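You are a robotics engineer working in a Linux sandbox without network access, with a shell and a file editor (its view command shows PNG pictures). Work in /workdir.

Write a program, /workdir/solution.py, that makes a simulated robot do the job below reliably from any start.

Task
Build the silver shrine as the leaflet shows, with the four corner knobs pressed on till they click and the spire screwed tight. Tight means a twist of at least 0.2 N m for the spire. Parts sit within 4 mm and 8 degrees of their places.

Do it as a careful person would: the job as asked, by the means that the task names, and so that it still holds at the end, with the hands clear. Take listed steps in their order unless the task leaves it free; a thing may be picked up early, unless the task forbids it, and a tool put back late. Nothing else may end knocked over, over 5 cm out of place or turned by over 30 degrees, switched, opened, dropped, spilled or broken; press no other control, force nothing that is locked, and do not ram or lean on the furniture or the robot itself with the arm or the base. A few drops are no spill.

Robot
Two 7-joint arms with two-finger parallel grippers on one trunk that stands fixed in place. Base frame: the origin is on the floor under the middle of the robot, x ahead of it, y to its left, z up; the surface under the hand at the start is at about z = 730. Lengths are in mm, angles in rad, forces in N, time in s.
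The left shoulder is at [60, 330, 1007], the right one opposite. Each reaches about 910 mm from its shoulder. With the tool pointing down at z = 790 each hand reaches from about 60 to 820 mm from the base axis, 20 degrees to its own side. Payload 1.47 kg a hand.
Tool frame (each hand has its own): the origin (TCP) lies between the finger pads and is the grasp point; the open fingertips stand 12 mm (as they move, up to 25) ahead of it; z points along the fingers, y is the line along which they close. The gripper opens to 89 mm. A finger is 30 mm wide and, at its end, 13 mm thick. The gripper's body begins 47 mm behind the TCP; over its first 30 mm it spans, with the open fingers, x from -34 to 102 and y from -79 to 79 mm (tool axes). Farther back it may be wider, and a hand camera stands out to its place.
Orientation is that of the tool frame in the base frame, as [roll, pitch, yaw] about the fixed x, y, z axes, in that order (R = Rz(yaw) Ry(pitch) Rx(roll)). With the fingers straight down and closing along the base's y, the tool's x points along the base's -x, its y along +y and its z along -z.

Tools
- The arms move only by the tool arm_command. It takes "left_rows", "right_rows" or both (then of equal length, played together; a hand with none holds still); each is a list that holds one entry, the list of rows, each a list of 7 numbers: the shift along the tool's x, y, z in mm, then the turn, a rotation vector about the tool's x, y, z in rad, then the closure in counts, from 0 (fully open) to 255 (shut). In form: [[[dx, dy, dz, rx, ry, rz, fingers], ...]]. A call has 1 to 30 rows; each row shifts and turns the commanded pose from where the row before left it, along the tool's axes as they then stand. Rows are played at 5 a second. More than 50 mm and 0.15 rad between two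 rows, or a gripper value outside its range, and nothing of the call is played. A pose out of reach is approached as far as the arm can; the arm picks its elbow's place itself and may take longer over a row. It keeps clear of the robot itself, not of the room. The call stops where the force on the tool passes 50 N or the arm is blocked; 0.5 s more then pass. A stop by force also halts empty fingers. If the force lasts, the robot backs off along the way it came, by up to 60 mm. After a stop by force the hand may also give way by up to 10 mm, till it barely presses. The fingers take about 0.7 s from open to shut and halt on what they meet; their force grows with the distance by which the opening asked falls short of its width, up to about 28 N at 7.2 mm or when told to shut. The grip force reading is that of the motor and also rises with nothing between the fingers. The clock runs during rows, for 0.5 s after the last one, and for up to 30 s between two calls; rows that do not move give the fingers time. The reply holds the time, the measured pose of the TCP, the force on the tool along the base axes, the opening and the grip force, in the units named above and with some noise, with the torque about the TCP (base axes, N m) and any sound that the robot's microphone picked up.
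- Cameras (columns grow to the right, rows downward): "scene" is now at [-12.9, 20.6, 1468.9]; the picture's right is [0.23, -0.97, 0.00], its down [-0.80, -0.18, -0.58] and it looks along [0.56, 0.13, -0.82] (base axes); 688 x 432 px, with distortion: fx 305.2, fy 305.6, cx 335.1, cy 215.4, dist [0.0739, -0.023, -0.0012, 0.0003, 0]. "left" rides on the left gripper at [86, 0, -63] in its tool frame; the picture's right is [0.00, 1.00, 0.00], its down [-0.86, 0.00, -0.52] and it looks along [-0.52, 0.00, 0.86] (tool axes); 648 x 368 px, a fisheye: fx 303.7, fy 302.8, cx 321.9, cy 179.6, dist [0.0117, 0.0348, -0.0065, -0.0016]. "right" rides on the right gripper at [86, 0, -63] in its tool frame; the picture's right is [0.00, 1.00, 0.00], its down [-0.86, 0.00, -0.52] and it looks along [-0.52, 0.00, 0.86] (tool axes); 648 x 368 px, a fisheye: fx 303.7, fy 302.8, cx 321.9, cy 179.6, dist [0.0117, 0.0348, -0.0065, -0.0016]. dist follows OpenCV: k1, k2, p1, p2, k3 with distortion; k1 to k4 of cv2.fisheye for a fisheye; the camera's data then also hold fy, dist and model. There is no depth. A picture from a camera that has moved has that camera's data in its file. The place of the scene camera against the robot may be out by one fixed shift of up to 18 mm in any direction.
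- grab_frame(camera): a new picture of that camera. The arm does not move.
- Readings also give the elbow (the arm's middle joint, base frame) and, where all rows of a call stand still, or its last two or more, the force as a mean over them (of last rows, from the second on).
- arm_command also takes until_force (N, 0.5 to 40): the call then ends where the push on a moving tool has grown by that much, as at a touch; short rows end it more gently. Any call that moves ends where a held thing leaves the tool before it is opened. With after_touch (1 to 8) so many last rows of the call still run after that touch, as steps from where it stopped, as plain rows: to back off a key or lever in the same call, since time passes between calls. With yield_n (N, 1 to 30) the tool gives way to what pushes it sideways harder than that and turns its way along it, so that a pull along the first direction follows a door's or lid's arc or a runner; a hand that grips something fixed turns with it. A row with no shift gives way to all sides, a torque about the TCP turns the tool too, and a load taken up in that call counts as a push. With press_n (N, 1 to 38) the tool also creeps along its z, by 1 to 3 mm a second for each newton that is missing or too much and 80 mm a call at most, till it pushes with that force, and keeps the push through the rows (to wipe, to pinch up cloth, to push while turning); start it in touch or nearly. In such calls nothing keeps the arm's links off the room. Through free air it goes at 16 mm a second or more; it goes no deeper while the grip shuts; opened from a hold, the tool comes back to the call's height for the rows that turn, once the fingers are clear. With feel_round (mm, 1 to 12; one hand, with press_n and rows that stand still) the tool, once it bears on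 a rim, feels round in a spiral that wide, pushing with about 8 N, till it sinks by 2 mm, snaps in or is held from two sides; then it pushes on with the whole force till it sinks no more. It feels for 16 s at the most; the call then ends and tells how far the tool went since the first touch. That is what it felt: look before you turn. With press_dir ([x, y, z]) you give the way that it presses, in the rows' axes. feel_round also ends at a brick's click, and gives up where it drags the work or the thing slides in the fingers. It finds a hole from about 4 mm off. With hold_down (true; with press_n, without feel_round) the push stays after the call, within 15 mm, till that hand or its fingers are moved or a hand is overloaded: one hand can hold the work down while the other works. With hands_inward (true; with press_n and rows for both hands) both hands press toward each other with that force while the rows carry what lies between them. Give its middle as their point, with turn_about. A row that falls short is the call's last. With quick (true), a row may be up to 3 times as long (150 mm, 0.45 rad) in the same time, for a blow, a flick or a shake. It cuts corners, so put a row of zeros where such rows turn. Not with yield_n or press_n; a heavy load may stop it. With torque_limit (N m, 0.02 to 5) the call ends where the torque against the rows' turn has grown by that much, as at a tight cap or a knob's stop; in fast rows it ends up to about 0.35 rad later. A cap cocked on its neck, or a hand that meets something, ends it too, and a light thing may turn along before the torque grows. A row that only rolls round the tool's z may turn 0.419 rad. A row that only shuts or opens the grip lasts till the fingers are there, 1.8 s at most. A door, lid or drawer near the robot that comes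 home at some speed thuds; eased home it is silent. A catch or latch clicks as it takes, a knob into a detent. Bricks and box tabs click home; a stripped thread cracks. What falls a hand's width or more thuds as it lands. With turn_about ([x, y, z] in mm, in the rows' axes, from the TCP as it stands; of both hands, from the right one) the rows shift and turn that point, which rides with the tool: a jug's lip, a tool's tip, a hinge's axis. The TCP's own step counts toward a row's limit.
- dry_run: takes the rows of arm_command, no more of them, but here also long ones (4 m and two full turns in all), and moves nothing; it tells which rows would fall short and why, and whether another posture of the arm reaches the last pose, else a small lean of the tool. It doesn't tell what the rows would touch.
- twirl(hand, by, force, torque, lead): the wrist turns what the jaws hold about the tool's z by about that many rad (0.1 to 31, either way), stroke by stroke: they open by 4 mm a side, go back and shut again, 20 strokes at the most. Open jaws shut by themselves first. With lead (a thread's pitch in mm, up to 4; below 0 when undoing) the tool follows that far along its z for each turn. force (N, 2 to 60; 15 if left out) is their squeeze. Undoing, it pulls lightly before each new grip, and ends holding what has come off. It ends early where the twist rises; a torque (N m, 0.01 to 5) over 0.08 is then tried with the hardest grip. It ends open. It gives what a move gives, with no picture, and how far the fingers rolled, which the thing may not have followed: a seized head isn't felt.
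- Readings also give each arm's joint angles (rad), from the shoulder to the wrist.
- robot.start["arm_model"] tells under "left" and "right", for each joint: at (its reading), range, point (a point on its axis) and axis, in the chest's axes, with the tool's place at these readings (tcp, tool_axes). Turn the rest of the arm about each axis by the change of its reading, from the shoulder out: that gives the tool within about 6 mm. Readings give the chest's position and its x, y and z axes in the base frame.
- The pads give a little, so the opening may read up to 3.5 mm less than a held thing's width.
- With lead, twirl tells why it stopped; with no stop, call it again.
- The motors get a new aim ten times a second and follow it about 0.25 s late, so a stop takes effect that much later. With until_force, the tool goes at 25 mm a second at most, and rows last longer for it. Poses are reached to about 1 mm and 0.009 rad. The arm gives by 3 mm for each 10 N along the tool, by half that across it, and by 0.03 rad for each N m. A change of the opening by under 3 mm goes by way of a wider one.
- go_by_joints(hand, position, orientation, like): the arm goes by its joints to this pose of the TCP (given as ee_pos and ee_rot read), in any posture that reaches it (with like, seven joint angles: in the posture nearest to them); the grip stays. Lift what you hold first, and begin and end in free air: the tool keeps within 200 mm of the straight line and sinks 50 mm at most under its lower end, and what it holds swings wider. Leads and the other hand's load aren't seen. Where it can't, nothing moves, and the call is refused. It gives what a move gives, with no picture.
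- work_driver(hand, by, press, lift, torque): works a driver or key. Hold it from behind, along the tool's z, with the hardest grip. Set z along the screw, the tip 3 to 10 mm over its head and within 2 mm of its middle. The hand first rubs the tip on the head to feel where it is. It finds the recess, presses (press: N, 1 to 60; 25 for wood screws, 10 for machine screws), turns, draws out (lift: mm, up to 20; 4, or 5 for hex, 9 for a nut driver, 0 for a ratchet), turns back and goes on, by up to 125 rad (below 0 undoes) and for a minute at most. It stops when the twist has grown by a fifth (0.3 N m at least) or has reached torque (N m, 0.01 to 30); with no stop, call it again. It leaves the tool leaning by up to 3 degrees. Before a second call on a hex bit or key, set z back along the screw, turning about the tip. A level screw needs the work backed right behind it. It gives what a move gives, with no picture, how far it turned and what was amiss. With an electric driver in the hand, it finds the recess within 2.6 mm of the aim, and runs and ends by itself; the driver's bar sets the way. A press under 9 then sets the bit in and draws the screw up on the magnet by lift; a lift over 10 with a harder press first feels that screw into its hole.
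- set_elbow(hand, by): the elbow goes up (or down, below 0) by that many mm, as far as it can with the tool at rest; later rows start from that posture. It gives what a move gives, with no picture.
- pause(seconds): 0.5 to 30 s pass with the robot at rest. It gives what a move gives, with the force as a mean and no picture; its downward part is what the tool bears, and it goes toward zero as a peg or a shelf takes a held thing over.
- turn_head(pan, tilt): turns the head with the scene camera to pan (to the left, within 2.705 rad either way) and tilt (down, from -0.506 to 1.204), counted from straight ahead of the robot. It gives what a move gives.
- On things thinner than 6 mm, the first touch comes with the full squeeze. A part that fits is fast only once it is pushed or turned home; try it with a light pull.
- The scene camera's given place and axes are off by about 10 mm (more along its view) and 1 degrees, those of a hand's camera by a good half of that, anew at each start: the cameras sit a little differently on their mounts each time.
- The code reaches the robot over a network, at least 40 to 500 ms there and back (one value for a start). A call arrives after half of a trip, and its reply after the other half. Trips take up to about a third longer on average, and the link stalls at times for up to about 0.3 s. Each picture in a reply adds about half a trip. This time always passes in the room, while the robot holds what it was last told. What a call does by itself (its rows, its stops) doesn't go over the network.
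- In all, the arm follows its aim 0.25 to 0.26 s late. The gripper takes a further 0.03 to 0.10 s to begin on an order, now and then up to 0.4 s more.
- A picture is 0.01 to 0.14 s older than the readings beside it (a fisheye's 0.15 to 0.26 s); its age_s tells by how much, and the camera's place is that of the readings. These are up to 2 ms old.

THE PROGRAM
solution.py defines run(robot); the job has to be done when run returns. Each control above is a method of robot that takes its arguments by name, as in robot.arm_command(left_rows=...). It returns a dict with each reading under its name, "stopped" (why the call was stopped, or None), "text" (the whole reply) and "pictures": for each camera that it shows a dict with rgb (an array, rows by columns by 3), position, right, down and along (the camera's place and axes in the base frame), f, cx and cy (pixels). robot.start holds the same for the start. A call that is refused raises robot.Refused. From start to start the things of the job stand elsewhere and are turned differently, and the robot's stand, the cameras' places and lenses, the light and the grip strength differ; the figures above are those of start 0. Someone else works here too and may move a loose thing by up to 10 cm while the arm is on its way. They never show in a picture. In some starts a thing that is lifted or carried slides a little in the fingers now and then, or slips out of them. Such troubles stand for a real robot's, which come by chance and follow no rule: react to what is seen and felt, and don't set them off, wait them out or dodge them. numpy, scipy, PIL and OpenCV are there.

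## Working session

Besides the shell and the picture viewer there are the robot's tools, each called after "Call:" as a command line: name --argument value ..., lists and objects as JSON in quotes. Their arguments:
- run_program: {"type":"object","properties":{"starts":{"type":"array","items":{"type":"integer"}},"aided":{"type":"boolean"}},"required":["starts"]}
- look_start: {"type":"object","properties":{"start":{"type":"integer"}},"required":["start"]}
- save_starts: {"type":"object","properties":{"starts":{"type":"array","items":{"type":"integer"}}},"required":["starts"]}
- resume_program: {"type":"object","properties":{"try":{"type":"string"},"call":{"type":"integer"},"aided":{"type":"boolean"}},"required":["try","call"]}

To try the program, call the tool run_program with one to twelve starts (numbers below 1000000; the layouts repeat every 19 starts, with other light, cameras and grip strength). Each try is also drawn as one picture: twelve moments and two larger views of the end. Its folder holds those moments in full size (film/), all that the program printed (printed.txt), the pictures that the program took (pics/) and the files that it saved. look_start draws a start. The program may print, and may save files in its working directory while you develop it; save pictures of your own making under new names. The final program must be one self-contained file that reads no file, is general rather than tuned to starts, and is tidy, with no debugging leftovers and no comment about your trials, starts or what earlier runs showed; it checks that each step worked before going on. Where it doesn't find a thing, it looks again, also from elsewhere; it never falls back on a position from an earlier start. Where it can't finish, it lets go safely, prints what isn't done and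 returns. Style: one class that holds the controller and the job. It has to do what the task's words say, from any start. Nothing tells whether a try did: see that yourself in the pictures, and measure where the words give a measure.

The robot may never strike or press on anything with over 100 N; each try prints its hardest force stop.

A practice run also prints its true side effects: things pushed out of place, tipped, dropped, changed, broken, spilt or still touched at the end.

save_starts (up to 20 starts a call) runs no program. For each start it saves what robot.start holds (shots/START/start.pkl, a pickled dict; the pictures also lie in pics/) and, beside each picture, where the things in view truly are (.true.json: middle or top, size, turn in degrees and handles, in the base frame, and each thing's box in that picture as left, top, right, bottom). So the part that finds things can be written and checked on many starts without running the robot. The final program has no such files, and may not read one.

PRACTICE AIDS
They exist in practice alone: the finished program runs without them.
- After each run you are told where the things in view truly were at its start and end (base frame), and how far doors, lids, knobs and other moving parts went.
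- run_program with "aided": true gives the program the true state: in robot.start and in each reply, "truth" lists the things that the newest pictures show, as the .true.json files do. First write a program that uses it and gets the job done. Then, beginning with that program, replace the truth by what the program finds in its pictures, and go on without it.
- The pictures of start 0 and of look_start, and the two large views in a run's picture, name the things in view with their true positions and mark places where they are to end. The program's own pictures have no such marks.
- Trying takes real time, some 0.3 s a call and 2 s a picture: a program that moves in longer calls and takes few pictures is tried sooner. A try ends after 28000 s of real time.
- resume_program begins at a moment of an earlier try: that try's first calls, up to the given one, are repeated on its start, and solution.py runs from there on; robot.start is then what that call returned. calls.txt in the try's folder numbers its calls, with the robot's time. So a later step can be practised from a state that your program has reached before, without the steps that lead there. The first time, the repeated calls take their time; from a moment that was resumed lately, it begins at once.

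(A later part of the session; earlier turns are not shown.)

Call:
run_program --starts '[105,114,115,117,119,121,122,123,124,126,127,128]' --aided true

```text
start 105: the program ran to its end; ended at 2389 s after 1530 calls; force stops 0; side effects: none; picture: runs/028_start105/film.png
truly, at the start (base frame, mm): shrine platform middle [377.0, 91.0, 763.0], turned 174.0 degrees; pillar middle [572.0, -53.0, 820.0], turned -90.0 degrees; pillar middle [572.0, -108.0, 820.0], turned -90.0 degrees; pillar middle [572.0, -163.0, 820.0], turned -90.0 degrees; pillar middle [572.0, -218.0, 820.0], turned -90.0 degrees; railing middle [392.0, -83.0, 772.0], turned -90.0 degrees; railing middle [392.0, -193.0, 772.0], turned -90.0 degrees; red arch middle [582.0, 57.0, 802.0], turned -90.0 degrees; lotus seat middle [532.0, 317.0, 768.0], turned -90.0 degrees; velvet cushion middle [655.0, 368.0, 747.0], turned 70.0 degrees; little vase middle [530.0, 154.0, 769.0], turned -90.0 degrees; little vase middle [584.0, 154.0, 769.0], turned -90.0 degrees; canopy middle [392.0, 342.0, 788.0], turned -90.0 degrees; shrine dome middle [525.0, 242.0, 766.0], turned -97.0 degrees; gable middle [472.0, -83.0, 778.0], turned -90.0 degrees; gable middle [472.0, -193.0, 778.0], turned -90.0 degrees
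truly, at the end (base frame, mm): shrine platform middle [377.0, 91.0, 763.0], turned 174.0 degrees; pillar middle [313.0, 135.0, 851.0], turned -97.0 degrees; pillar middle [301.0, 31.0, 851.0], turned -7.0 degrees; railing middle [302.0, 88.0, 788.0], turned -96.0 degrees; little vase middle [345.0, 126.0, 791.0], turned -112.0 degrees; canopy middle [381.0, 75.0, 944.0], turned -6.0 degrees; shrine dome middle [381.0, 75.0, 958.0], turned -99.0 degrees; gable middle [386.0, 126.0, 926.0], turned -6.0 degrees; gable middle [375.0, 23.0, 926.0], turned 174.0 degrees; corner knob middle [450.0, 15.0, 928.0], turned -170.0 degrees; corner knob middle [461.0, 119.0, 928.0], turned 152.0 degrees; corner knob middle [312.0, 136.0, 928.0], turned -14.0 degrees; corner knob middle [301.0, 32.0, 928.0], turned -31.0 degrees; spire middle [437.0, 388.0, 756.0], turned -176.0 degrees; blue name plate middle [417.0, 605.0, 766.0], turned -90.0 degrees; red name plate middle [465.0, 605.0, 766.0], turned -90.0 degrees
Trouble: the left hand was stopped on its way: stopped in row 3 (left hand): the held thing left the tool; the commanded pose is now the measured one
Trouble: the seat could not be gripped
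Trouble: the canopy cannot be held
Trouble: the spire did not go into its place
Trouble: the spire did not go into its place
Trouble: the spire did not go into its place
Trouble: the left hand was stopped on its way: stopped (left hand): the held thing left the tool; the commanded pose is now the measured one
Given up: the spire could not be mounted. Not done: spire

start 114: the program ran to its end; ended at 2407 s after 1539 calls; force stops 0; side effects: none; picture: runs/028_start114/film.png
truly, at the start (base frame, mm): shrine platform middle [427.0, 143.0, 763.0], turned 178.0 degrees; pillar middle [618.0, -9.0, 820.0], turned -89.0 degrees; pillar middle [619.0, -64.0, 820.0], turned -89.0 degrees; pillar middle [620.0, -119.0, 820.0], turned -89.0 degrees; pillar middle [620.0, -174.0, 820.0], turned -89.0 degrees; railing middle [438.0, -41.0, 772.0], turned -89.0 degrees; railing middle [440.0, -151.0, 772.0], turned -89.0 degrees; red arch middle [627.0, 101.0, 802.0], turned -89.0 degrees; lotus seat middle [573.0, 361.0, 768.0], turned -89.0 degrees; velvet cushion middle [645.0, 272.0, 754.0], turned -69.0 degrees; little vase middle [573.0, 198.0, 769.0], turned -89.0 degrees; little vase middle [627.0, 199.0, 769.0], turned -89.0 degrees; canopy middle [414.0, 387.0, 788.0], turned 128.0 degrees; shrine dome middle [639.0, 512.0, 766.0], turned -144.0 degrees; gable middle [518.0, -40.0, 778.0], turned -89.0 degrees; gable middle [520.0, -150.0, 778.0], turned -89.0 degrees
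truly, at the end (base frame, mm): shrine platform middle [427.0, 143.0, 763.0], turned 178.0 degrees; pillar middle [506.0, 80.0, 837.0], turned -91.0 degrees; pillar middle [508.0, 184.0, 837.0], turned -2.0 degrees; pillar middle [358.0, 186.0, 837.0], turned -92.0 degrees; pillar middle [359.0, 82.0, 851.0], turned -2.0 degrees; railing middle [352.0, 134.0, 788.0], turned -91.0 degrees; red arch middle [425.0, 79.0, 818.0], turned 178.0 degrees; lotus seat middle [427.0, 123.0, 788.0], turned 59.0 degrees; little vase middle [392.0, 174.0, 791.0], turned -107.0 degrees; canopy middle [440.0, 136.0, 936.0], turned 179.0 degrees; shrine dome middle [442.0, 137.0, 951.0], turned -125.0 degrees; gable middle [440.0, 188.0, 916.0], turned -1.0 degrees; gable middle [439.0, 84.0, 920.0], turned 179.0 degrees; corner knob middle [365.0, 85.0, 929.0], turned 148.0 degrees; corner knob middle [365.0, 187.0, 924.0], turned 151.0 degrees; corner knob middle [519.0, 289.0, 753.0], turned 79.0 degrees
Trouble: the canopy cannot be held
Trouble: the spire did not go into its place
Trouble: the spire did not go into its place
Trouble: the canopy cannot be held
Trouble: the canopy cannot be held
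Trouble: the spire did not go into its place
Trouble: the canopy cannot be held
Trouble: the canopy cannot be held
Given up: the spire could not be mounted. Not done: spire

start 115: the program ran to its end; ended at 1991 s after 1168 calls; force stops 5, the hardest at 80 N; side effects: none; picture: runs/028_start115/film.png
truly, at the start (base frame, mm): shrine platform middle [416.0, 166.0, 763.0], turned -102.0 degrees; pillar middle [623.0, -2.0, 820.0], turned -90.0 degrees; pillar middle [623.0, -57.0, 820.0], turned -90.0 degrees; pillar middle [623.0, -112.0, 820.0], turned -90.0 degrees; pillar middle [623.0, -167.0, 820.0], turned -90.0 degrees; railing middle [443.0, -32.0, 772.0], turned -90.0 degrees; railing middle [443.0, -142.0, 772.0], turned -90.0 degrees; red arch middle [633.0, 108.0, 802.0], turned -90.0 degrees; lotus seat middle [584.0, 368.0, 768.0], turned -90.0 degrees; velvet cushion middle [588.0, 278.0, 754.0], turned -90.0 degrees; little vase middle [581.0, 206.0, 769.0], turned -90.0 degrees; little vase middle [635.0, 206.0, 769.0], turned -90.0 degrees; canopy middle [418.0, 439.0, 788.0], turned -117.0 degrees; shrine dome middle [675.0, 484.0, 766.0], turned -128.0 degrees; gable middle [523.0, -32.0, 778.0], turned -90.0 degrees; gable middle [523.0, -142.0, 778.0], turned -90.0 degrees
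truly, at the end (base frame, mm): shrine platform middle [416.0, 167.0, 763.0], turned -102.0 degrees; pillar middle [297.0, 457.0, 688.0], turned -2.0 degrees; pillar middle [494.0, 226.0, 836.0], turned -12.0 degrees; pillar middle [485.0, 357.0, 754.0], turned -8.0 degrees; pillar middle [462.0, 80.0, 836.0], turned -12.0 degrees; railing middle [443.0, 237.0, 788.0], turned -12.0 degrees; railing middle [412.0, 91.0, 788.0], turned -13.0 degrees; red arch middle [481.0, 153.0, 819.0], turned -102.0 degrees; lotus seat middle [435.0, 163.0, 788.0], turned 107.0 degrees; velvet cushion middle [435.0, 163.0, 810.0], turned -53.0 degrees; little vase middle [394.0, 209.0, 791.0], turned -148.0 degrees; little vase middle [378.0, 138.0, 791.0], turned -28.0 degrees; canopy middle [387.0, 479.0, 788.0], turned 159.0 degrees; shrine dome middle [387.0, 479.0, 802.0], turned -124.0 degrees; gable middle [368.0, 430.0, 770.0], turned -21.0 degrees; gable middle [406.0, 527.0, 770.0], turned -20.0 degrees
Trouble: the controller broke the call off; the robot may have moved
Trouble: the right hand was stopped on its way: stopped in row 6 (left hand): the force on the tool passed its limit at 50 N (the readings are from after the stop); the commanded pose is now the measured one
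Trouble: the left hand was stopped on its way: stopped in row 11 (left hand): the force on the tool passed its limit at 80 N (the readings are from after the stop); the commanded pose is now the measured one
Trouble: the left hand was stopped on its way: stopped in row 4 (left hand): the force on the tool passed its limit at 63 N (the readings are from after the stop); the commanded pose is now the measured one
Trouble: the left hand was stopped on its way: stopped in row 4 (left hand): the force on the tool passed its limit at 52 N (the readings are from after the stop); the commanded pose is now the measured one
Trouble: the left hand was stopped on its way: stopped in row 5 (left hand): the force on the tool passed its limit at 71 N (the readings are from after the stop); the commanded pose is now the measured one
Trouble: the spire was not found
Given up: the spire could not be mounted. Not done: spire

start 117: the program ran to its end; ended at 2482 s after 1205 calls; force stops 5, the hardest at 72 N; side effects: none; picture: runs/028_start117/film.png
truly, at the start (base frame, mm): shrine platform middle [350.0, 11.0, 763.0], turned -89.0 degrees; pillar middle [525.0, -139.0, 820.0], turned -89.0 degrees; pillar middle [527.0, -194.0, 820.0], turned -89.0 degrees; pillar middle [528.0, -249.0, 820.0], turned -89.0 degrees; pillar middle [529.0, -304.0, 820.0], turned -89.0 degrees; railing middle [346.0, -174.0, 772.0], turned -89.0 degrees; railing middle [349.0, -284.0, 772.0], turned -89.0 degrees; red arch middle [532.0, -29.0, 802.0], turned -89.0 degrees; lotus seat middle [476.0, 230.0, 768.0], turned -89.0 degrees; velvet cushion middle [589.0, 271.0, 749.0], turned -117.0 degrees; little vase middle [478.0, 67.0, 769.0], turned -89.0 degrees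; little vase middle [532.0, 68.0, 769.0], turned -89.0 degrees; canopy middle [310.0, 283.0, 788.0], turned -53.0 degrees; shrine dome middle [463.0, 324.0, 766.0], turned -89.0 degrees; gable middle [426.0, -172.0, 778.0], turned -89.0 degrees; gable middle [429.0, -282.0, 778.0], turned -89.0 degrees
truly, at the end (base frame, mm): shrine platform middle [351.0, 11.0, 763.0], turned -89.0 degrees; pillar middle [440.0, 76.0, 792.0], turned -76.0 degrees; pillar middle [614.0, -58.0, 785.0], turned 171.0 degrees; pillar middle [308.0, 85.0, 836.0], turned -88.0 degrees; pillar middle [412.0, 90.0, 836.0], turned 1.0 degrees; railing middle [363.0, -63.0, 788.0], turned 1.0 degrees; railing middle [360.0, 86.0, 788.0], turned 1.0 degrees; red arch middle [417.0, 12.0, 819.0], turned -89.0 degrees; lotus seat middle [369.0, 12.0, 788.0], turned 107.0 degrees; velvet cushion middle [368.0, 11.0, 810.0], turned -138.0 degrees; little vase middle [319.0, 47.0, 791.0], turned 1.0 degrees; little vase middle [321.0, -26.0, 791.0], turned 167.0 degrees; canopy middle [569.0, 66.0, 825.0], turned -91.0 degrees; shrine dome middle [569.0, 73.0, 838.0], turned -109.0 degrees; gable middle [516.0, 59.0, 810.0], turned 89.0 degrees; gable middle [620.0, 57.0, 810.0], turned 89.0 degrees
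Trouble: the left hand was stopped on its way: stopped in row 4 (left hand): the held thing left the tool; the commanded pose is now the measured one
Trouble: the controller broke the call off; the robot may have moved
Trouble: the right hand was stopped on its way: stopped in row 12 (right hand): the force on the tool passed its limit at 72 N (the readings are from after the stop); the commanded pose is now the measured one
Trouble: the right hand was stopped on its way: stopped in row 5 (right hand): the force on the tool passed its limit at 67 N (the readings are from after the stop); the commanded pose is now the measured one
Trouble: the right hand was stopped on its way: stopped in row 4 (right hand): the force on the tool passed its limit at 62 N (the readings are from after the stop); the commanded pose is now the measured one
Trouble: the right hand was stopped on its way: stopped in row 5 (right hand): the force on the tool passed its limit at 50 N (the readings are from after the stop); the commanded pose is now the measured one
Trouble: the right hand was stopped on its way: stopped in row 4 (right hand): the force on the tool passed its limit at 50 N (the readings are from after the stop); the commanded pose is now the measured one
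Trouble: the right hand was stopped on its way: stopped in row 3 (right hand): the held thing left the tool; the commanded pose is now the measured one
Trouble: the spire was not found
Given up: the spire could not be mounted. Not done: spire

start 119: the program ran to its end; ended at 2676 s after 1566 calls; force stops 0; side effects: none; picture: runs/028_start119/film.png
truly, at the start (base frame, mm): shrine platform middle [452.0, -59.0, 763.0], turned -91.0 degrees; pillar middle [621.0, -215.0, 820.0], turned -91.0 degrees; pillar middle [621.0, -270.0, 820.0], turned -91.0 degrees; pillar middle [620.0, -325.0, 820.0], turned -91.0 degrees; pillar middle [620.0, -380.0, 820.0], turned -91.0 degrees; railing middle [441.0, -244.0, 772.0], turned -91.0 degrees; railing middle [440.0, -354.0, 772.0], turned -91.0 degrees; red arch middle [633.0, -105.0, 802.0], turned -91.0 degrees; lotus seat middle [585.0, 155.0, 768.0], turned -91.0 degrees; velvet cushion middle [589.0, 65.0, 754.0], turned -91.0 degrees; little vase middle [581.0, -7.0, 769.0], turned -91.0 degrees; little vase middle [635.0, -8.0, 769.0], turned -91.0 degrees; canopy middle [431.0, 218.0, 788.0], turned 45.0 degrees; shrine dome middle [640.0, 271.0, 766.0], turned 160.0 degrees; gable middle [521.0, -244.0, 778.0], turned -91.0 degrees; gable middle [520.0, -354.0, 778.0], turned -91.0 degrees
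truly, at the end (base frame, mm): shrine platform middle [452.0, -58.0, 763.0], turned -90.0 degrees; pillar middle [411.0, -134.0, 836.0], turned 180.0 degrees; pillar middle [412.0, 17.0, 836.0], turned -90.0 degrees; lotus seat middle [471.0, -59.0, 788.0], turned 105.0 degrees; little vase middle [422.0, -23.0, 791.0], turned -3.0 degrees; little vase middle [421.0, -94.0, 791.0], turned -63.0 degrees; canopy middle [463.0, -59.0, 929.0], turned -90.0 degrees; shrine dome middle [462.0, -59.0, 943.0], turned 138.0 degrees; gable middle [514.0, -58.0, 911.0], turned -90.0 degrees; gable middle [411.0, -59.0, 911.0], turned -90.0 degrees; corner knob middle [412.0, 17.0, 913.0], turned -91.0 degrees; corner knob middle [411.0, -134.0, 913.0], turned -147.0 degrees; corner knob middle [516.0, 17.0, 913.0], turned 132.0 degrees; corner knob middle [515.0, -134.0, 913.0], turned -118.0 degrees; spire middle [463.0, -59.0, 985.0], turned 80.0 degrees; blue name plate middle [467.0, 455.0, 766.0], turned -90.0 degrees
Trouble: the knob did not go into its place
Trouble: a knob did not click
Trouble: a knob did not click
Trouble: a knob did not click
Trouble: a knob did not click
Trouble: a knob did not click
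Trouble: the right hand finds no way

start 121: the program ran to its end; ended at 693 s after 315 calls; force stops 0; side effects: none; picture: runs/028_start121/film.png
truly, at the start (base frame, mm): shrine platform middle [501.0, -48.0, 763.0], turned -90.0 degrees; pillar middle [672.0, -203.0, 820.0], turned -90.0 degrees; pillar middle [672.0, -258.0, 820.0], turned -90.0 degrees; pillar middle [672.0, -313.0, 820.0], turned -90.0 degrees; pillar middle [672.0, -368.0, 820.0], turned -90.0 degrees; railing middle [492.0, -233.0, 772.0], turned -90.0 degrees; railing middle [492.0, -343.0, 772.0], turned -90.0 degrees; red arch middle [682.0, -93.0, 802.0], turned -90.0 degrees; lotus seat middle [632.0, 167.0, 768.0], turned -90.0 degrees; velvet cushion middle [637.0, 77.0, 754.0], turned -90.0 degrees; little vase middle [630.0, 5.0, 769.0], turned -90.0 degrees; little vase middle [684.0, 5.0, 769.0], turned -90.0 degrees; canopy middle [464.0, 221.0, 788.0], turned -124.0 degrees; shrine dome middle [619.0, 286.0, 766.0], turned 12.0 degrees; gable middle [572.0, -233.0, 778.0], turned -90.0 degrees; gable middle [572.0, -343.0, 778.0], turned -90.0 degrees
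truly, at the end (base frame, mm): shrine platform middle [501.0, -48.0, 763.0], turned -90.0 degrees; pillar middle [672.0, -203.0, 820.0], turned -90.0 degrees; pillar middle [672.0, -258.0, 820.0], turned -90.0 degrees; pillar middle [672.0, -313.0, 820.0], turned -90.0 degrees; pillar middle [672.0, -368.0, 820.0], turned -90.0 degrees; railing middle [492.0, -233.0, 772.0], turned -90.0 degrees; railing middle [492.0, -343.0, 772.0], turned -90.0 degrees; red arch middle [722.0, -97.0, 754.0], turned -104.0 degrees; lotus seat middle [632.0, 167.0, 768.0], turned -90.0 degrees; velvet cushion middle [637.0, 77.0, 754.0], turned -90.0 degrees; little vase middle [630.0, 5.0, 769.0], turned -90.0 degrees; little vase middle [684.0, 5.0, 769.0], turned -90.0 degrees; canopy middle [464.0, 221.0, 788.0], turned -124.0 degrees; shrine dome middle [619.0, 286.0, 766.0], turned 12.0 degrees; gable middle [572.0, -233.0, 778.0], turned -90.0 degrees; gable middle [572.0, -343.0, 778.0], turned -90.0 degrees
Trouble: the arch did not come up
Trouble: the right hand was stopped on its way: stopped (right hand): the held thing left the tool; the commanded pose is now the measured one

start 122: the program ran to its end; ended at 2307 s after 1299 calls; force stops 0; side effects: none; picture: runs/028_start122/film.png
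truly, at the start (base frame, mm): shrine platform middle [501.0, 52.0, 763.0], turned -90.0 degrees; pillar middle [672.0, -103.0, 820.0], turned -90.0 degrees; pillar middle [672.0, -158.0, 820.0], turned -90.0 degrees; pillar middle [672.0, -213.0, 820.0], turned -90.0 degrees; pillar middle [672.0, -268.0, 820.0], turned -90.0 degrees; railing middle [492.0, -133.0, 772.0], turned -90.0 degrees; railing middle [492.0, -243.0, 772.0], turned -90.0 degrees; red arch middle [682.0, 7.0, 802.0], turned -90.0 degrees; lotus seat middle [632.0, 267.0, 768.0], turned -90.0 degrees; velvet cushion middle [711.0, 289.0, 754.0], turned 150.0 degrees; little vase middle [630.0, 105.0, 769.0], turned -90.0 degrees; little vase middle [684.0, 105.0, 769.0], turned -90.0 degrees; canopy middle [484.0, 278.0, 788.0], turned -176.0 degrees; shrine dome middle [579.0, 418.0, 766.0], turned 113.0 degrees; gable middle [572.0, -133.0, 778.0], turned -90.0 degrees; gable middle [572.0, -243.0, 778.0], turned -90.0 degrees
truly, at the end (base frame, mm): shrine platform middle [502.0, 53.0, 763.0], turned -90.0 degrees; pillar middle [461.0, 128.0, 836.0], turned 0.0 degrees; pillar middle [462.0, -22.0, 836.0], turned 0.0 degrees; railing middle [513.0, 128.0, 788.0], turned 0.0 degrees; lotus seat middle [521.0, 53.0, 788.0], turned 90.0 degrees; velvet cushion middle [521.0, 54.0, 810.0], turned 135.0 degrees; little vase middle [472.0, 17.0, 791.0], turned 151.0 degrees; little vase middle [471.0, 90.0, 791.0], turned -135.0 degrees; canopy middle [514.0, 54.0, 929.0], turned 90.0 degrees; shrine dome middle [514.0, 55.0, 943.0], turned 163.0 degrees; gable middle [566.0, 55.0, 911.0], turned -90.0 degrees; gable middle [462.0, 55.0, 911.0], turned -90.0 degrees; corner knob middle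 [566.0, -21.0, 913.0], turned 60.0 degrees; corner knob middle [565.0, 129.0, 913.0], turned -5.0 degrees; corner knob middle [461.0, 128.0, 913.0], turned -53.0 degrees; corner knob middle [462.0, -22.0, 913.0], turned 21.0 degrees
Trouble: the arch did not come up
Trouble: the pillar did not go into its place
Trouble: the left hand was stopped on its way: stopped in row 5 (left hand): the held thing left the tool; the commanded pose is now the measured one

start 123: the program ran to its end; ended at 1734 s after 1074 calls; force stops 0; side effects: none; picture: runs/028_start123/film.png
truly, at the start (base frame, mm): shrine platform middle [401.0, 92.0, 763.0], turned -90.0 degrees; pillar middle [573.0, -62.0, 820.0], turned -90.0 degrees; pillar middle [573.0, -117.0, 820.0], turned -90.0 degrees; pillar middle [573.0, -172.0, 820.0], turned -90.0 degrees; pillar middle [574.0, -227.0, 820.0], turned -90.0 degrees; railing middle [393.0, -93.0, 772.0], turned -90.0 degrees; railing middle [394.0, -203.0, 772.0], turned -90.0 degrees; red arch middle [582.0, 48.0, 802.0], turned -90.0 degrees; lotus seat middle [530.0, 308.0, 768.0], turned -90.0 degrees; velvet cushion middle [536.0, 37.0, 754.0], turned 138.0 degrees; little vase middle [529.0, 145.0, 769.0], turned -90.0 degrees; little vase middle [583.0, 146.0, 769.0], turned -90.0 degrees; canopy middle [390.0, 332.0, 788.0], turned -90.0 degrees; shrine dome middle [586.0, 478.0, 760.0], turned -32.0 degrees; gable middle [473.0, -93.0, 778.0], turned -90.0 degrees; gable middle [474.0, -203.0, 778.0], turned -90.0 degrees
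truly, at the end (base frame, mm): shrine platform middle [402.0, 92.0, 763.0], turned -90.0 degrees; pillar middle [360.0, 167.0, 836.0], turned -1.0 degrees; pillar middle [362.0, 17.0, 836.0], turned 0.0 degrees; railing middle [412.0, 168.0, 788.0], turned 1.0 degrees; lotus seat middle [421.0, 93.0, 788.0], turned 91.0 degrees; little vase middle [371.0, 128.0, 791.0], turned 0.0 degrees; little vase middle [371.0, 57.0, 791.0], turned 149.0 degrees; canopy middle [414.0, 92.0, 929.0], turned 90.0 degrees; shrine dome middle [414.0, 92.0, 943.0], turned 20.0 degrees; gable middle [466.0, 92.0, 911.0], turned -90.0 degrees; gable middle [362.0, 92.0, 911.0], turned -90.0 degrees; corner knob middle [464.0, 168.0, 913.0], turned -160.0 degrees; corner knob middle [360.0, 167.0, 913.0], turned 179.0 degrees; corner knob middle [466.0, 18.0, 913.0], turned -156.0 degrees; corner knob middle [362.0, 17.0, 913.0], turned -134.0 degrees; spire middle [414.0, 92.0, 985.0], turned 117.0 degrees

start 124: the program ran to its end; ended at 3628 s after 2061 calls; force stops 0; side effects: none; picture: runs/028_start124/film.png
truly, at the start (base frame, mm): shrine platform middle [377.0, 91.0, 763.0], turned 174.0 degrees; pillar middle [572.0, -53.0, 820.0], turned -90.0 degrees; pillar middle [572.0, -108.0, 820.0], turned -90.0 degrees; pillar middle [572.0, -163.0, 820.0], turned -90.0 degrees; pillar middle [572.0, -218.0, 820.0], turned -90.0 degrees; railing middle [392.0, -83.0, 772.0], turned -90.0 degrees; railing middle [392.0, -193.0, 772.0], turned -90.0 degrees; red arch middle [582.0, 57.0, 802.0], turned -90.0 degrees; lotus seat middle [532.0, 317.0, 768.0], turned -90.0 degrees; velvet cushion middle [655.0, 368.0, 747.0], turned 70.0 degrees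; little vase middle [530.0, 155.0, 769.0], turned -90.0 degrees; little vase middle [584.0, 155.0, 769.0], turned -90.0 degrees; canopy middle [392.0, 342.0, 788.0], turned -90.0 degrees; shrine dome middle [525.0, 242.0, 766.0], turned -97.0 degrees; gable middle [472.0, -83.0, 778.0], turned -90.0 degrees; gable middle [472.0, -193.0, 778.0], turned -90.0 degrees
truly, at the end (base frame, mm): shrine platform middle [377.0, 91.0, 763.0], turned 174.0 degrees; pillar middle [306.0, 140.0, 836.0], turned -96.0 degrees; pillar middle [291.0, 37.0, 837.0], turned -96.0 degrees; railing middle [302.0, 89.0, 788.0], turned -96.0 degrees; canopy middle [364.0, 75.0, 939.0], turned -11.0 degrees; shrine dome middle [526.0, 244.0, 766.0], turned -98.0 degrees; gable middle [472.0, -83.0, 778.0], turned -90.0 degrees; gable middle [472.0, -193.0, 778.0], turned -90.0 degrees; corner knob middle [403.0, -296.0, 738.0], turned -7.0 degrees; corner knob middle [361.0, -164.0, 753.0], turned 164.0 degrees; corner knob middle [511.0, -173.0, 754.0], turned 58.0 degrees; corner knob middle [385.0, -112.0, 773.0], turned -58.0 degrees; spire middle [624.0, 125.0, 766.0], turned -99.0 degrees; blue name plate middle [417.0, 605.0, 766.0], turned -90.0 degrees; red name plate middle [465.0, 605.0, 766.0], turned -90.0 degrees; yellow name plate middle [513.0, 605.0, 766.0], turned -90.0 degrees
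Trouble: the left hand was stopped on its way: stopped (left hand): the held thing left the tool; the commanded pose is now the measured one
Trouble: the left hand was stopped on its way: stopped (left hand): the held thing left the tool; the commanded pose is now the measured one
Trouble: the canopy did not go into its place
Trouble: the knob did not go into its place
Trouble: the knob did not go into its place
Trouble: the knob did not go into its place
Trouble: the knob did not go into its place
Trouble: the knob did not go into its place
Trouble: a knob did not click
Trouble: the right hand was stopped on its way: stopped (right hand): the held thing left the tool; the commanded pose is now the measured one
Trouble: a knob did not click
Trouble: the knob did not go into its place
Trouble: the left hand was stopped on its way: stopped (left hand): the held thing left the tool; the commanded pose is now the measured one
Trouble: the knob did not go into its place
Trouble: a knob did not click
Trouble: the left hand was stopped on its way: stopped (left hand): the held thing left the tool; the commanded pose is now the measured one
Trouble: a knob did not click
Given up: the knob could not be mounted. Not done: knob, gable, dome, spire

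start 126: the program ran to its end; ended at 2795 s after 1589 calls; force stops 1, the hardest at 62 N; side effects: sh knob1 on the floor; picture: runs/028_start126/film.png
truly, at the start (base frame, mm): shrine platform middle [448.0, -13.0, 763.0], turned -91.0 degrees; pillar middle [616.0, -171.0, 820.0], turned -91.0 degrees; pillar middle [615.0, -226.0, 820.0], turned -91.0 degrees; pillar middle [615.0, -281.0, 820.0], turned -91.0 degrees; pillar middle [614.0, -336.0, 820.0], turned -91.0 degrees; railing middle [436.0, -198.0, 772.0], turned -91.0 degrees; railing middle [434.0, -308.0, 772.0], turned -91.0 degrees; red arch middle [628.0, -61.0, 802.0], turned -91.0 degrees; lotus seat middle [582.0, 200.0, 768.0], turned -91.0 degrees; velvet cushion middle [586.0, 110.0, 754.0], turned -91.0 degrees; little vase middle [577.0, 37.0, 769.0], turned -91.0 degrees; little vase middle [631.0, 36.0, 769.0], turned -91.0 degrees; canopy middle [399.0, 226.0, 788.0], turned -89.0 degrees; shrine dome middle [606.0, 321.0, 766.0], turned -15.0 degrees; gable middle [516.0, -199.0, 778.0], turned -91.0 degrees; gable middle [514.0, -309.0, 778.0], turned -91.0 degrees
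truly, at the end (base frame, mm): shrine platform middle [449.0, -13.0, 763.0], turned -91.0 degrees; pillar middle [408.0, 52.0, 837.0], turned -91.0 degrees; pillar middle [352.0, 176.0, 815.0], turned 23.0 degrees; pillar middle [455.0, 406.0, 739.0], turned -76.0 degrees; railing middle [460.0, 62.0, 788.0], turned 0.0 degrees; red arch middle [515.0, -13.0, 819.0], turned -91.0 degrees; little vase middle [418.0, 24.0, 791.0], turned -1.0 degrees; canopy middle [437.0, -51.0, 892.0], turned -108.0 degrees; shrine dome middle [390.0, -337.0, 766.0], turned 46.0 degrees; gable middle [486.0, -57.0, 869.0], turned 72.0 degrees; gable middle [387.0, -31.0, 883.0], turned 72.0 degrees; corner knob middle [466.0, -205.0, 754.0], turned 175.0 degrees; corner knob middle [386.0, -125.0, 753.0], turned -148.0 degrees; corner knob middle [623.0, -13.0, 754.0], turned 116.0 degrees; spire middle [438.0, -75.0, 944.0], turned -10.0 degrees; blue name plate middle [467.0, 505.0, 766.0], turned -90.0 degrees
Trouble: the pillar did not go into its place
Trouble: a knob did not click
Trouble: the left hand was stopped on its way: stopped in row 6 (left hand): the held thing left the tool; the commanded pose is now the measured one
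Trouble: the dome did not come up
Trouble: the spire did not come up
Trouble: the spire is not tight
Trouble: the right hand was stopped on its way: stopped in row 10 (right hand): the force on the tool passed its limit at 62 N (the readings are from after the stop); the commanded pose is now the measured one
Trouble: the spire was not found
Trouble: the spire was not found
Trouble: the spire was not found
Trouble: the spire was not found
Trouble: the spire was not found
Given up: the spire could not be mounted. Not done: spire

start 127: the program ran to its end; ended at 2227 s after 1177 calls; force stops 0; side effects: none; picture: runs/028_start127/film.png
truly, at the start (base frame, mm): shrine platform middle [351.0, 52.0, 763.0], turned -90.0 degrees; pillar middle [522.0, -103.0, 820.0], turned -90.0 degrees; pillar middle [522.0, -158.0, 820.0], turned -90.0 degrees; pillar middle [522.0, -213.0, 820.0], turned -90.0 degrees; pillar middle [522.0, -268.0, 820.0], turned -90.0 degrees; railing middle [342.0, -133.0, 772.0], turned -90.0 degrees; railing middle [342.0, -243.0, 772.0], turned -90.0 degrees; red arch middle [532.0, 7.0, 802.0], turned -90.0 degrees; lotus seat middle [482.0, 267.0, 768.0], turned -90.0 degrees; velvet cushion middle [533.0, 399.0, 754.0], turned 106.0 degrees; little vase middle [480.0, 105.0, 769.0], turned -90.0 degrees; little vase middle [534.0, 105.0, 769.0], turned -90.0 degrees; canopy middle [322.0, 319.0, 788.0], turned -84.0 degrees; shrine dome middle [602.0, 312.0, 760.0], turned 9.0 degrees; gable middle [422.0, -133.0, 778.0], turned -90.0 degrees; gable middle [422.0, -243.0, 778.0], turned -90.0 degrees
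truly, at the end (base frame, mm): shrine platform middle [352.0, 53.0, 763.0], turned -90.0 degrees; pillar middle [312.0, -22.0, 836.0], turned -90.0 degrees; pillar middle [311.0, 128.0, 836.0], turned -90.0 degrees; lotus seat middle [372.0, 53.0, 788.0], turned 110.0 degrees; little vase middle [321.0, 88.0, 791.0], turned -1.0 degrees; little vase middle [322.0, 17.0, 791.0], turned 169.0 degrees; canopy middle [364.0, 52.0, 929.0], turned -90.0 degrees; shrine dome middle [364.0, 52.0, 943.0], turned -11.0 degrees; gable middle [416.0, 53.0, 911.0], turned 90.0 degrees; gable middle [312.0, 53.0, 911.0], turned 90.0 degrees; corner knob middle [312.0, -22.0, 913.0], turned -34.0 degrees; corner knob middle [416.0, -21.0, 913.0], turned 47.0 degrees; corner knob middle [311.0, 128.0, 913.0], turned -45.0 degrees; corner knob middle [415.0, 128.0, 913.0], turned 139.0 degrees; spire middle [364.0, 52.0, 985.0], turned -49.0 degrees; blue name plate middle [367.0, 555.0, 766.0], turned -90.0 degrees
Trouble: the railing did not come up

start 128: the program ran to its end; ended at 4711 s after 2644 calls; force stops 1, the hardest at 53 N; side effects: sh knob2 on the floor; picture: runs/028_start128/film.png
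truly, at the start (base frame, mm): shrine platform middle [451.0, 102.0, 763.0], turned -90.0 degrees; pillar middle [622.0, -53.0, 820.0], turned -90.0 degrees; pillar middle [622.0, -108.0, 820.0], turned -90.0 degrees; pillar middle [622.0, -163.0, 820.0], turned -90.0 degrees; pillar middle [622.0, -218.0, 820.0], turned -90.0 degrees; railing middle [442.0, -83.0, 772.0], turned -90.0 degrees; railing middle [442.0, -193.0, 772.0], turned -90.0 degrees; red arch middle [632.0, 57.0, 802.0], turned -90.0 degrees; lotus seat middle [582.0, 317.0, 768.0], turned -90.0 degrees; velvet cushion middle [664.0, 337.0, 754.0], turned -122.0 degrees; little vase middle [580.0, 154.0, 769.0], turned -90.0 degrees; little vase middle [634.0, 154.0, 769.0], turned -90.0 degrees; canopy middle [412.0, 315.0, 788.0], turned -161.0 degrees; shrine dome middle [535.0, 490.0, 759.0], turned -149.0 degrees; gable middle [522.0, -83.0, 778.0], turned -90.0 degrees; gable middle [522.0, -193.0, 778.0], turned -90.0 degrees
truly, at the end (base frame, mm): shrine platform middle [451.0, 102.0, 763.0], turned -90.0 degrees; pillar middle [518.0, 177.0, 836.0], turned 0.0 degrees; pillar middle [410.0, 176.0, 836.0], turned -90.0 degrees; pillar middle [408.0, 29.0, 836.0], turned 180.0 degrees; pillar middle [516.0, 27.0, 836.0], turned -90.0 degrees; railing middle [462.0, 177.0, 788.0], turned 0.0 degrees; railing middle [462.0, 27.0, 788.0], turned 0.0 degrees; red arch middle [514.0, 102.0, 818.0], turned -90.0 degrees; lotus seat middle [470.0, 102.0, 788.0], turned 87.0 degrees; velvet cushion middle [470.0, 103.0, 810.0], turned -162.0 degrees; little vase middle [420.0, 66.0, 791.0], turned 150.0 degrees; little vase middle [420.0, 138.0, 791.0], turned -136.0 degrees; canopy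 middle [466.0, 97.0, 940.0], turned 96.0 degrees; shrine dome middle [535.0, 490.0, 759.0], turned -148.0 degrees; gable middle [522.0, -83.0, 778.0], turned -90.0 degrees; gable middle [522.0, -193.0, 778.0], turned -90.0 degrees
Trouble: the right hand was stopped on its way: stopped (right hand): the held thing left the tool; the commanded pose is now the measured one
Trouble: the canopy was not found again
Trouble: the canopy was not found again
Trouble: the left hand was stopped on its way: stopped (left hand): the held thing left the tool; the commanded pose is now the measured one
Trouble: the canopy was not found again
Trouble: the canopy was not found again
Trouble: the canopy was not found again
Trouble: the canopy was not found again
Trouble: the canopy was not found again
Trouble: the canopy was not found again
Trouble: the right hand was stopped on its way: stopped (right hand): the held thing left the tool; the commanded pose is now the measured one
Trouble: the knob did not go into its place
Trouble: the knob did not go into its place
```

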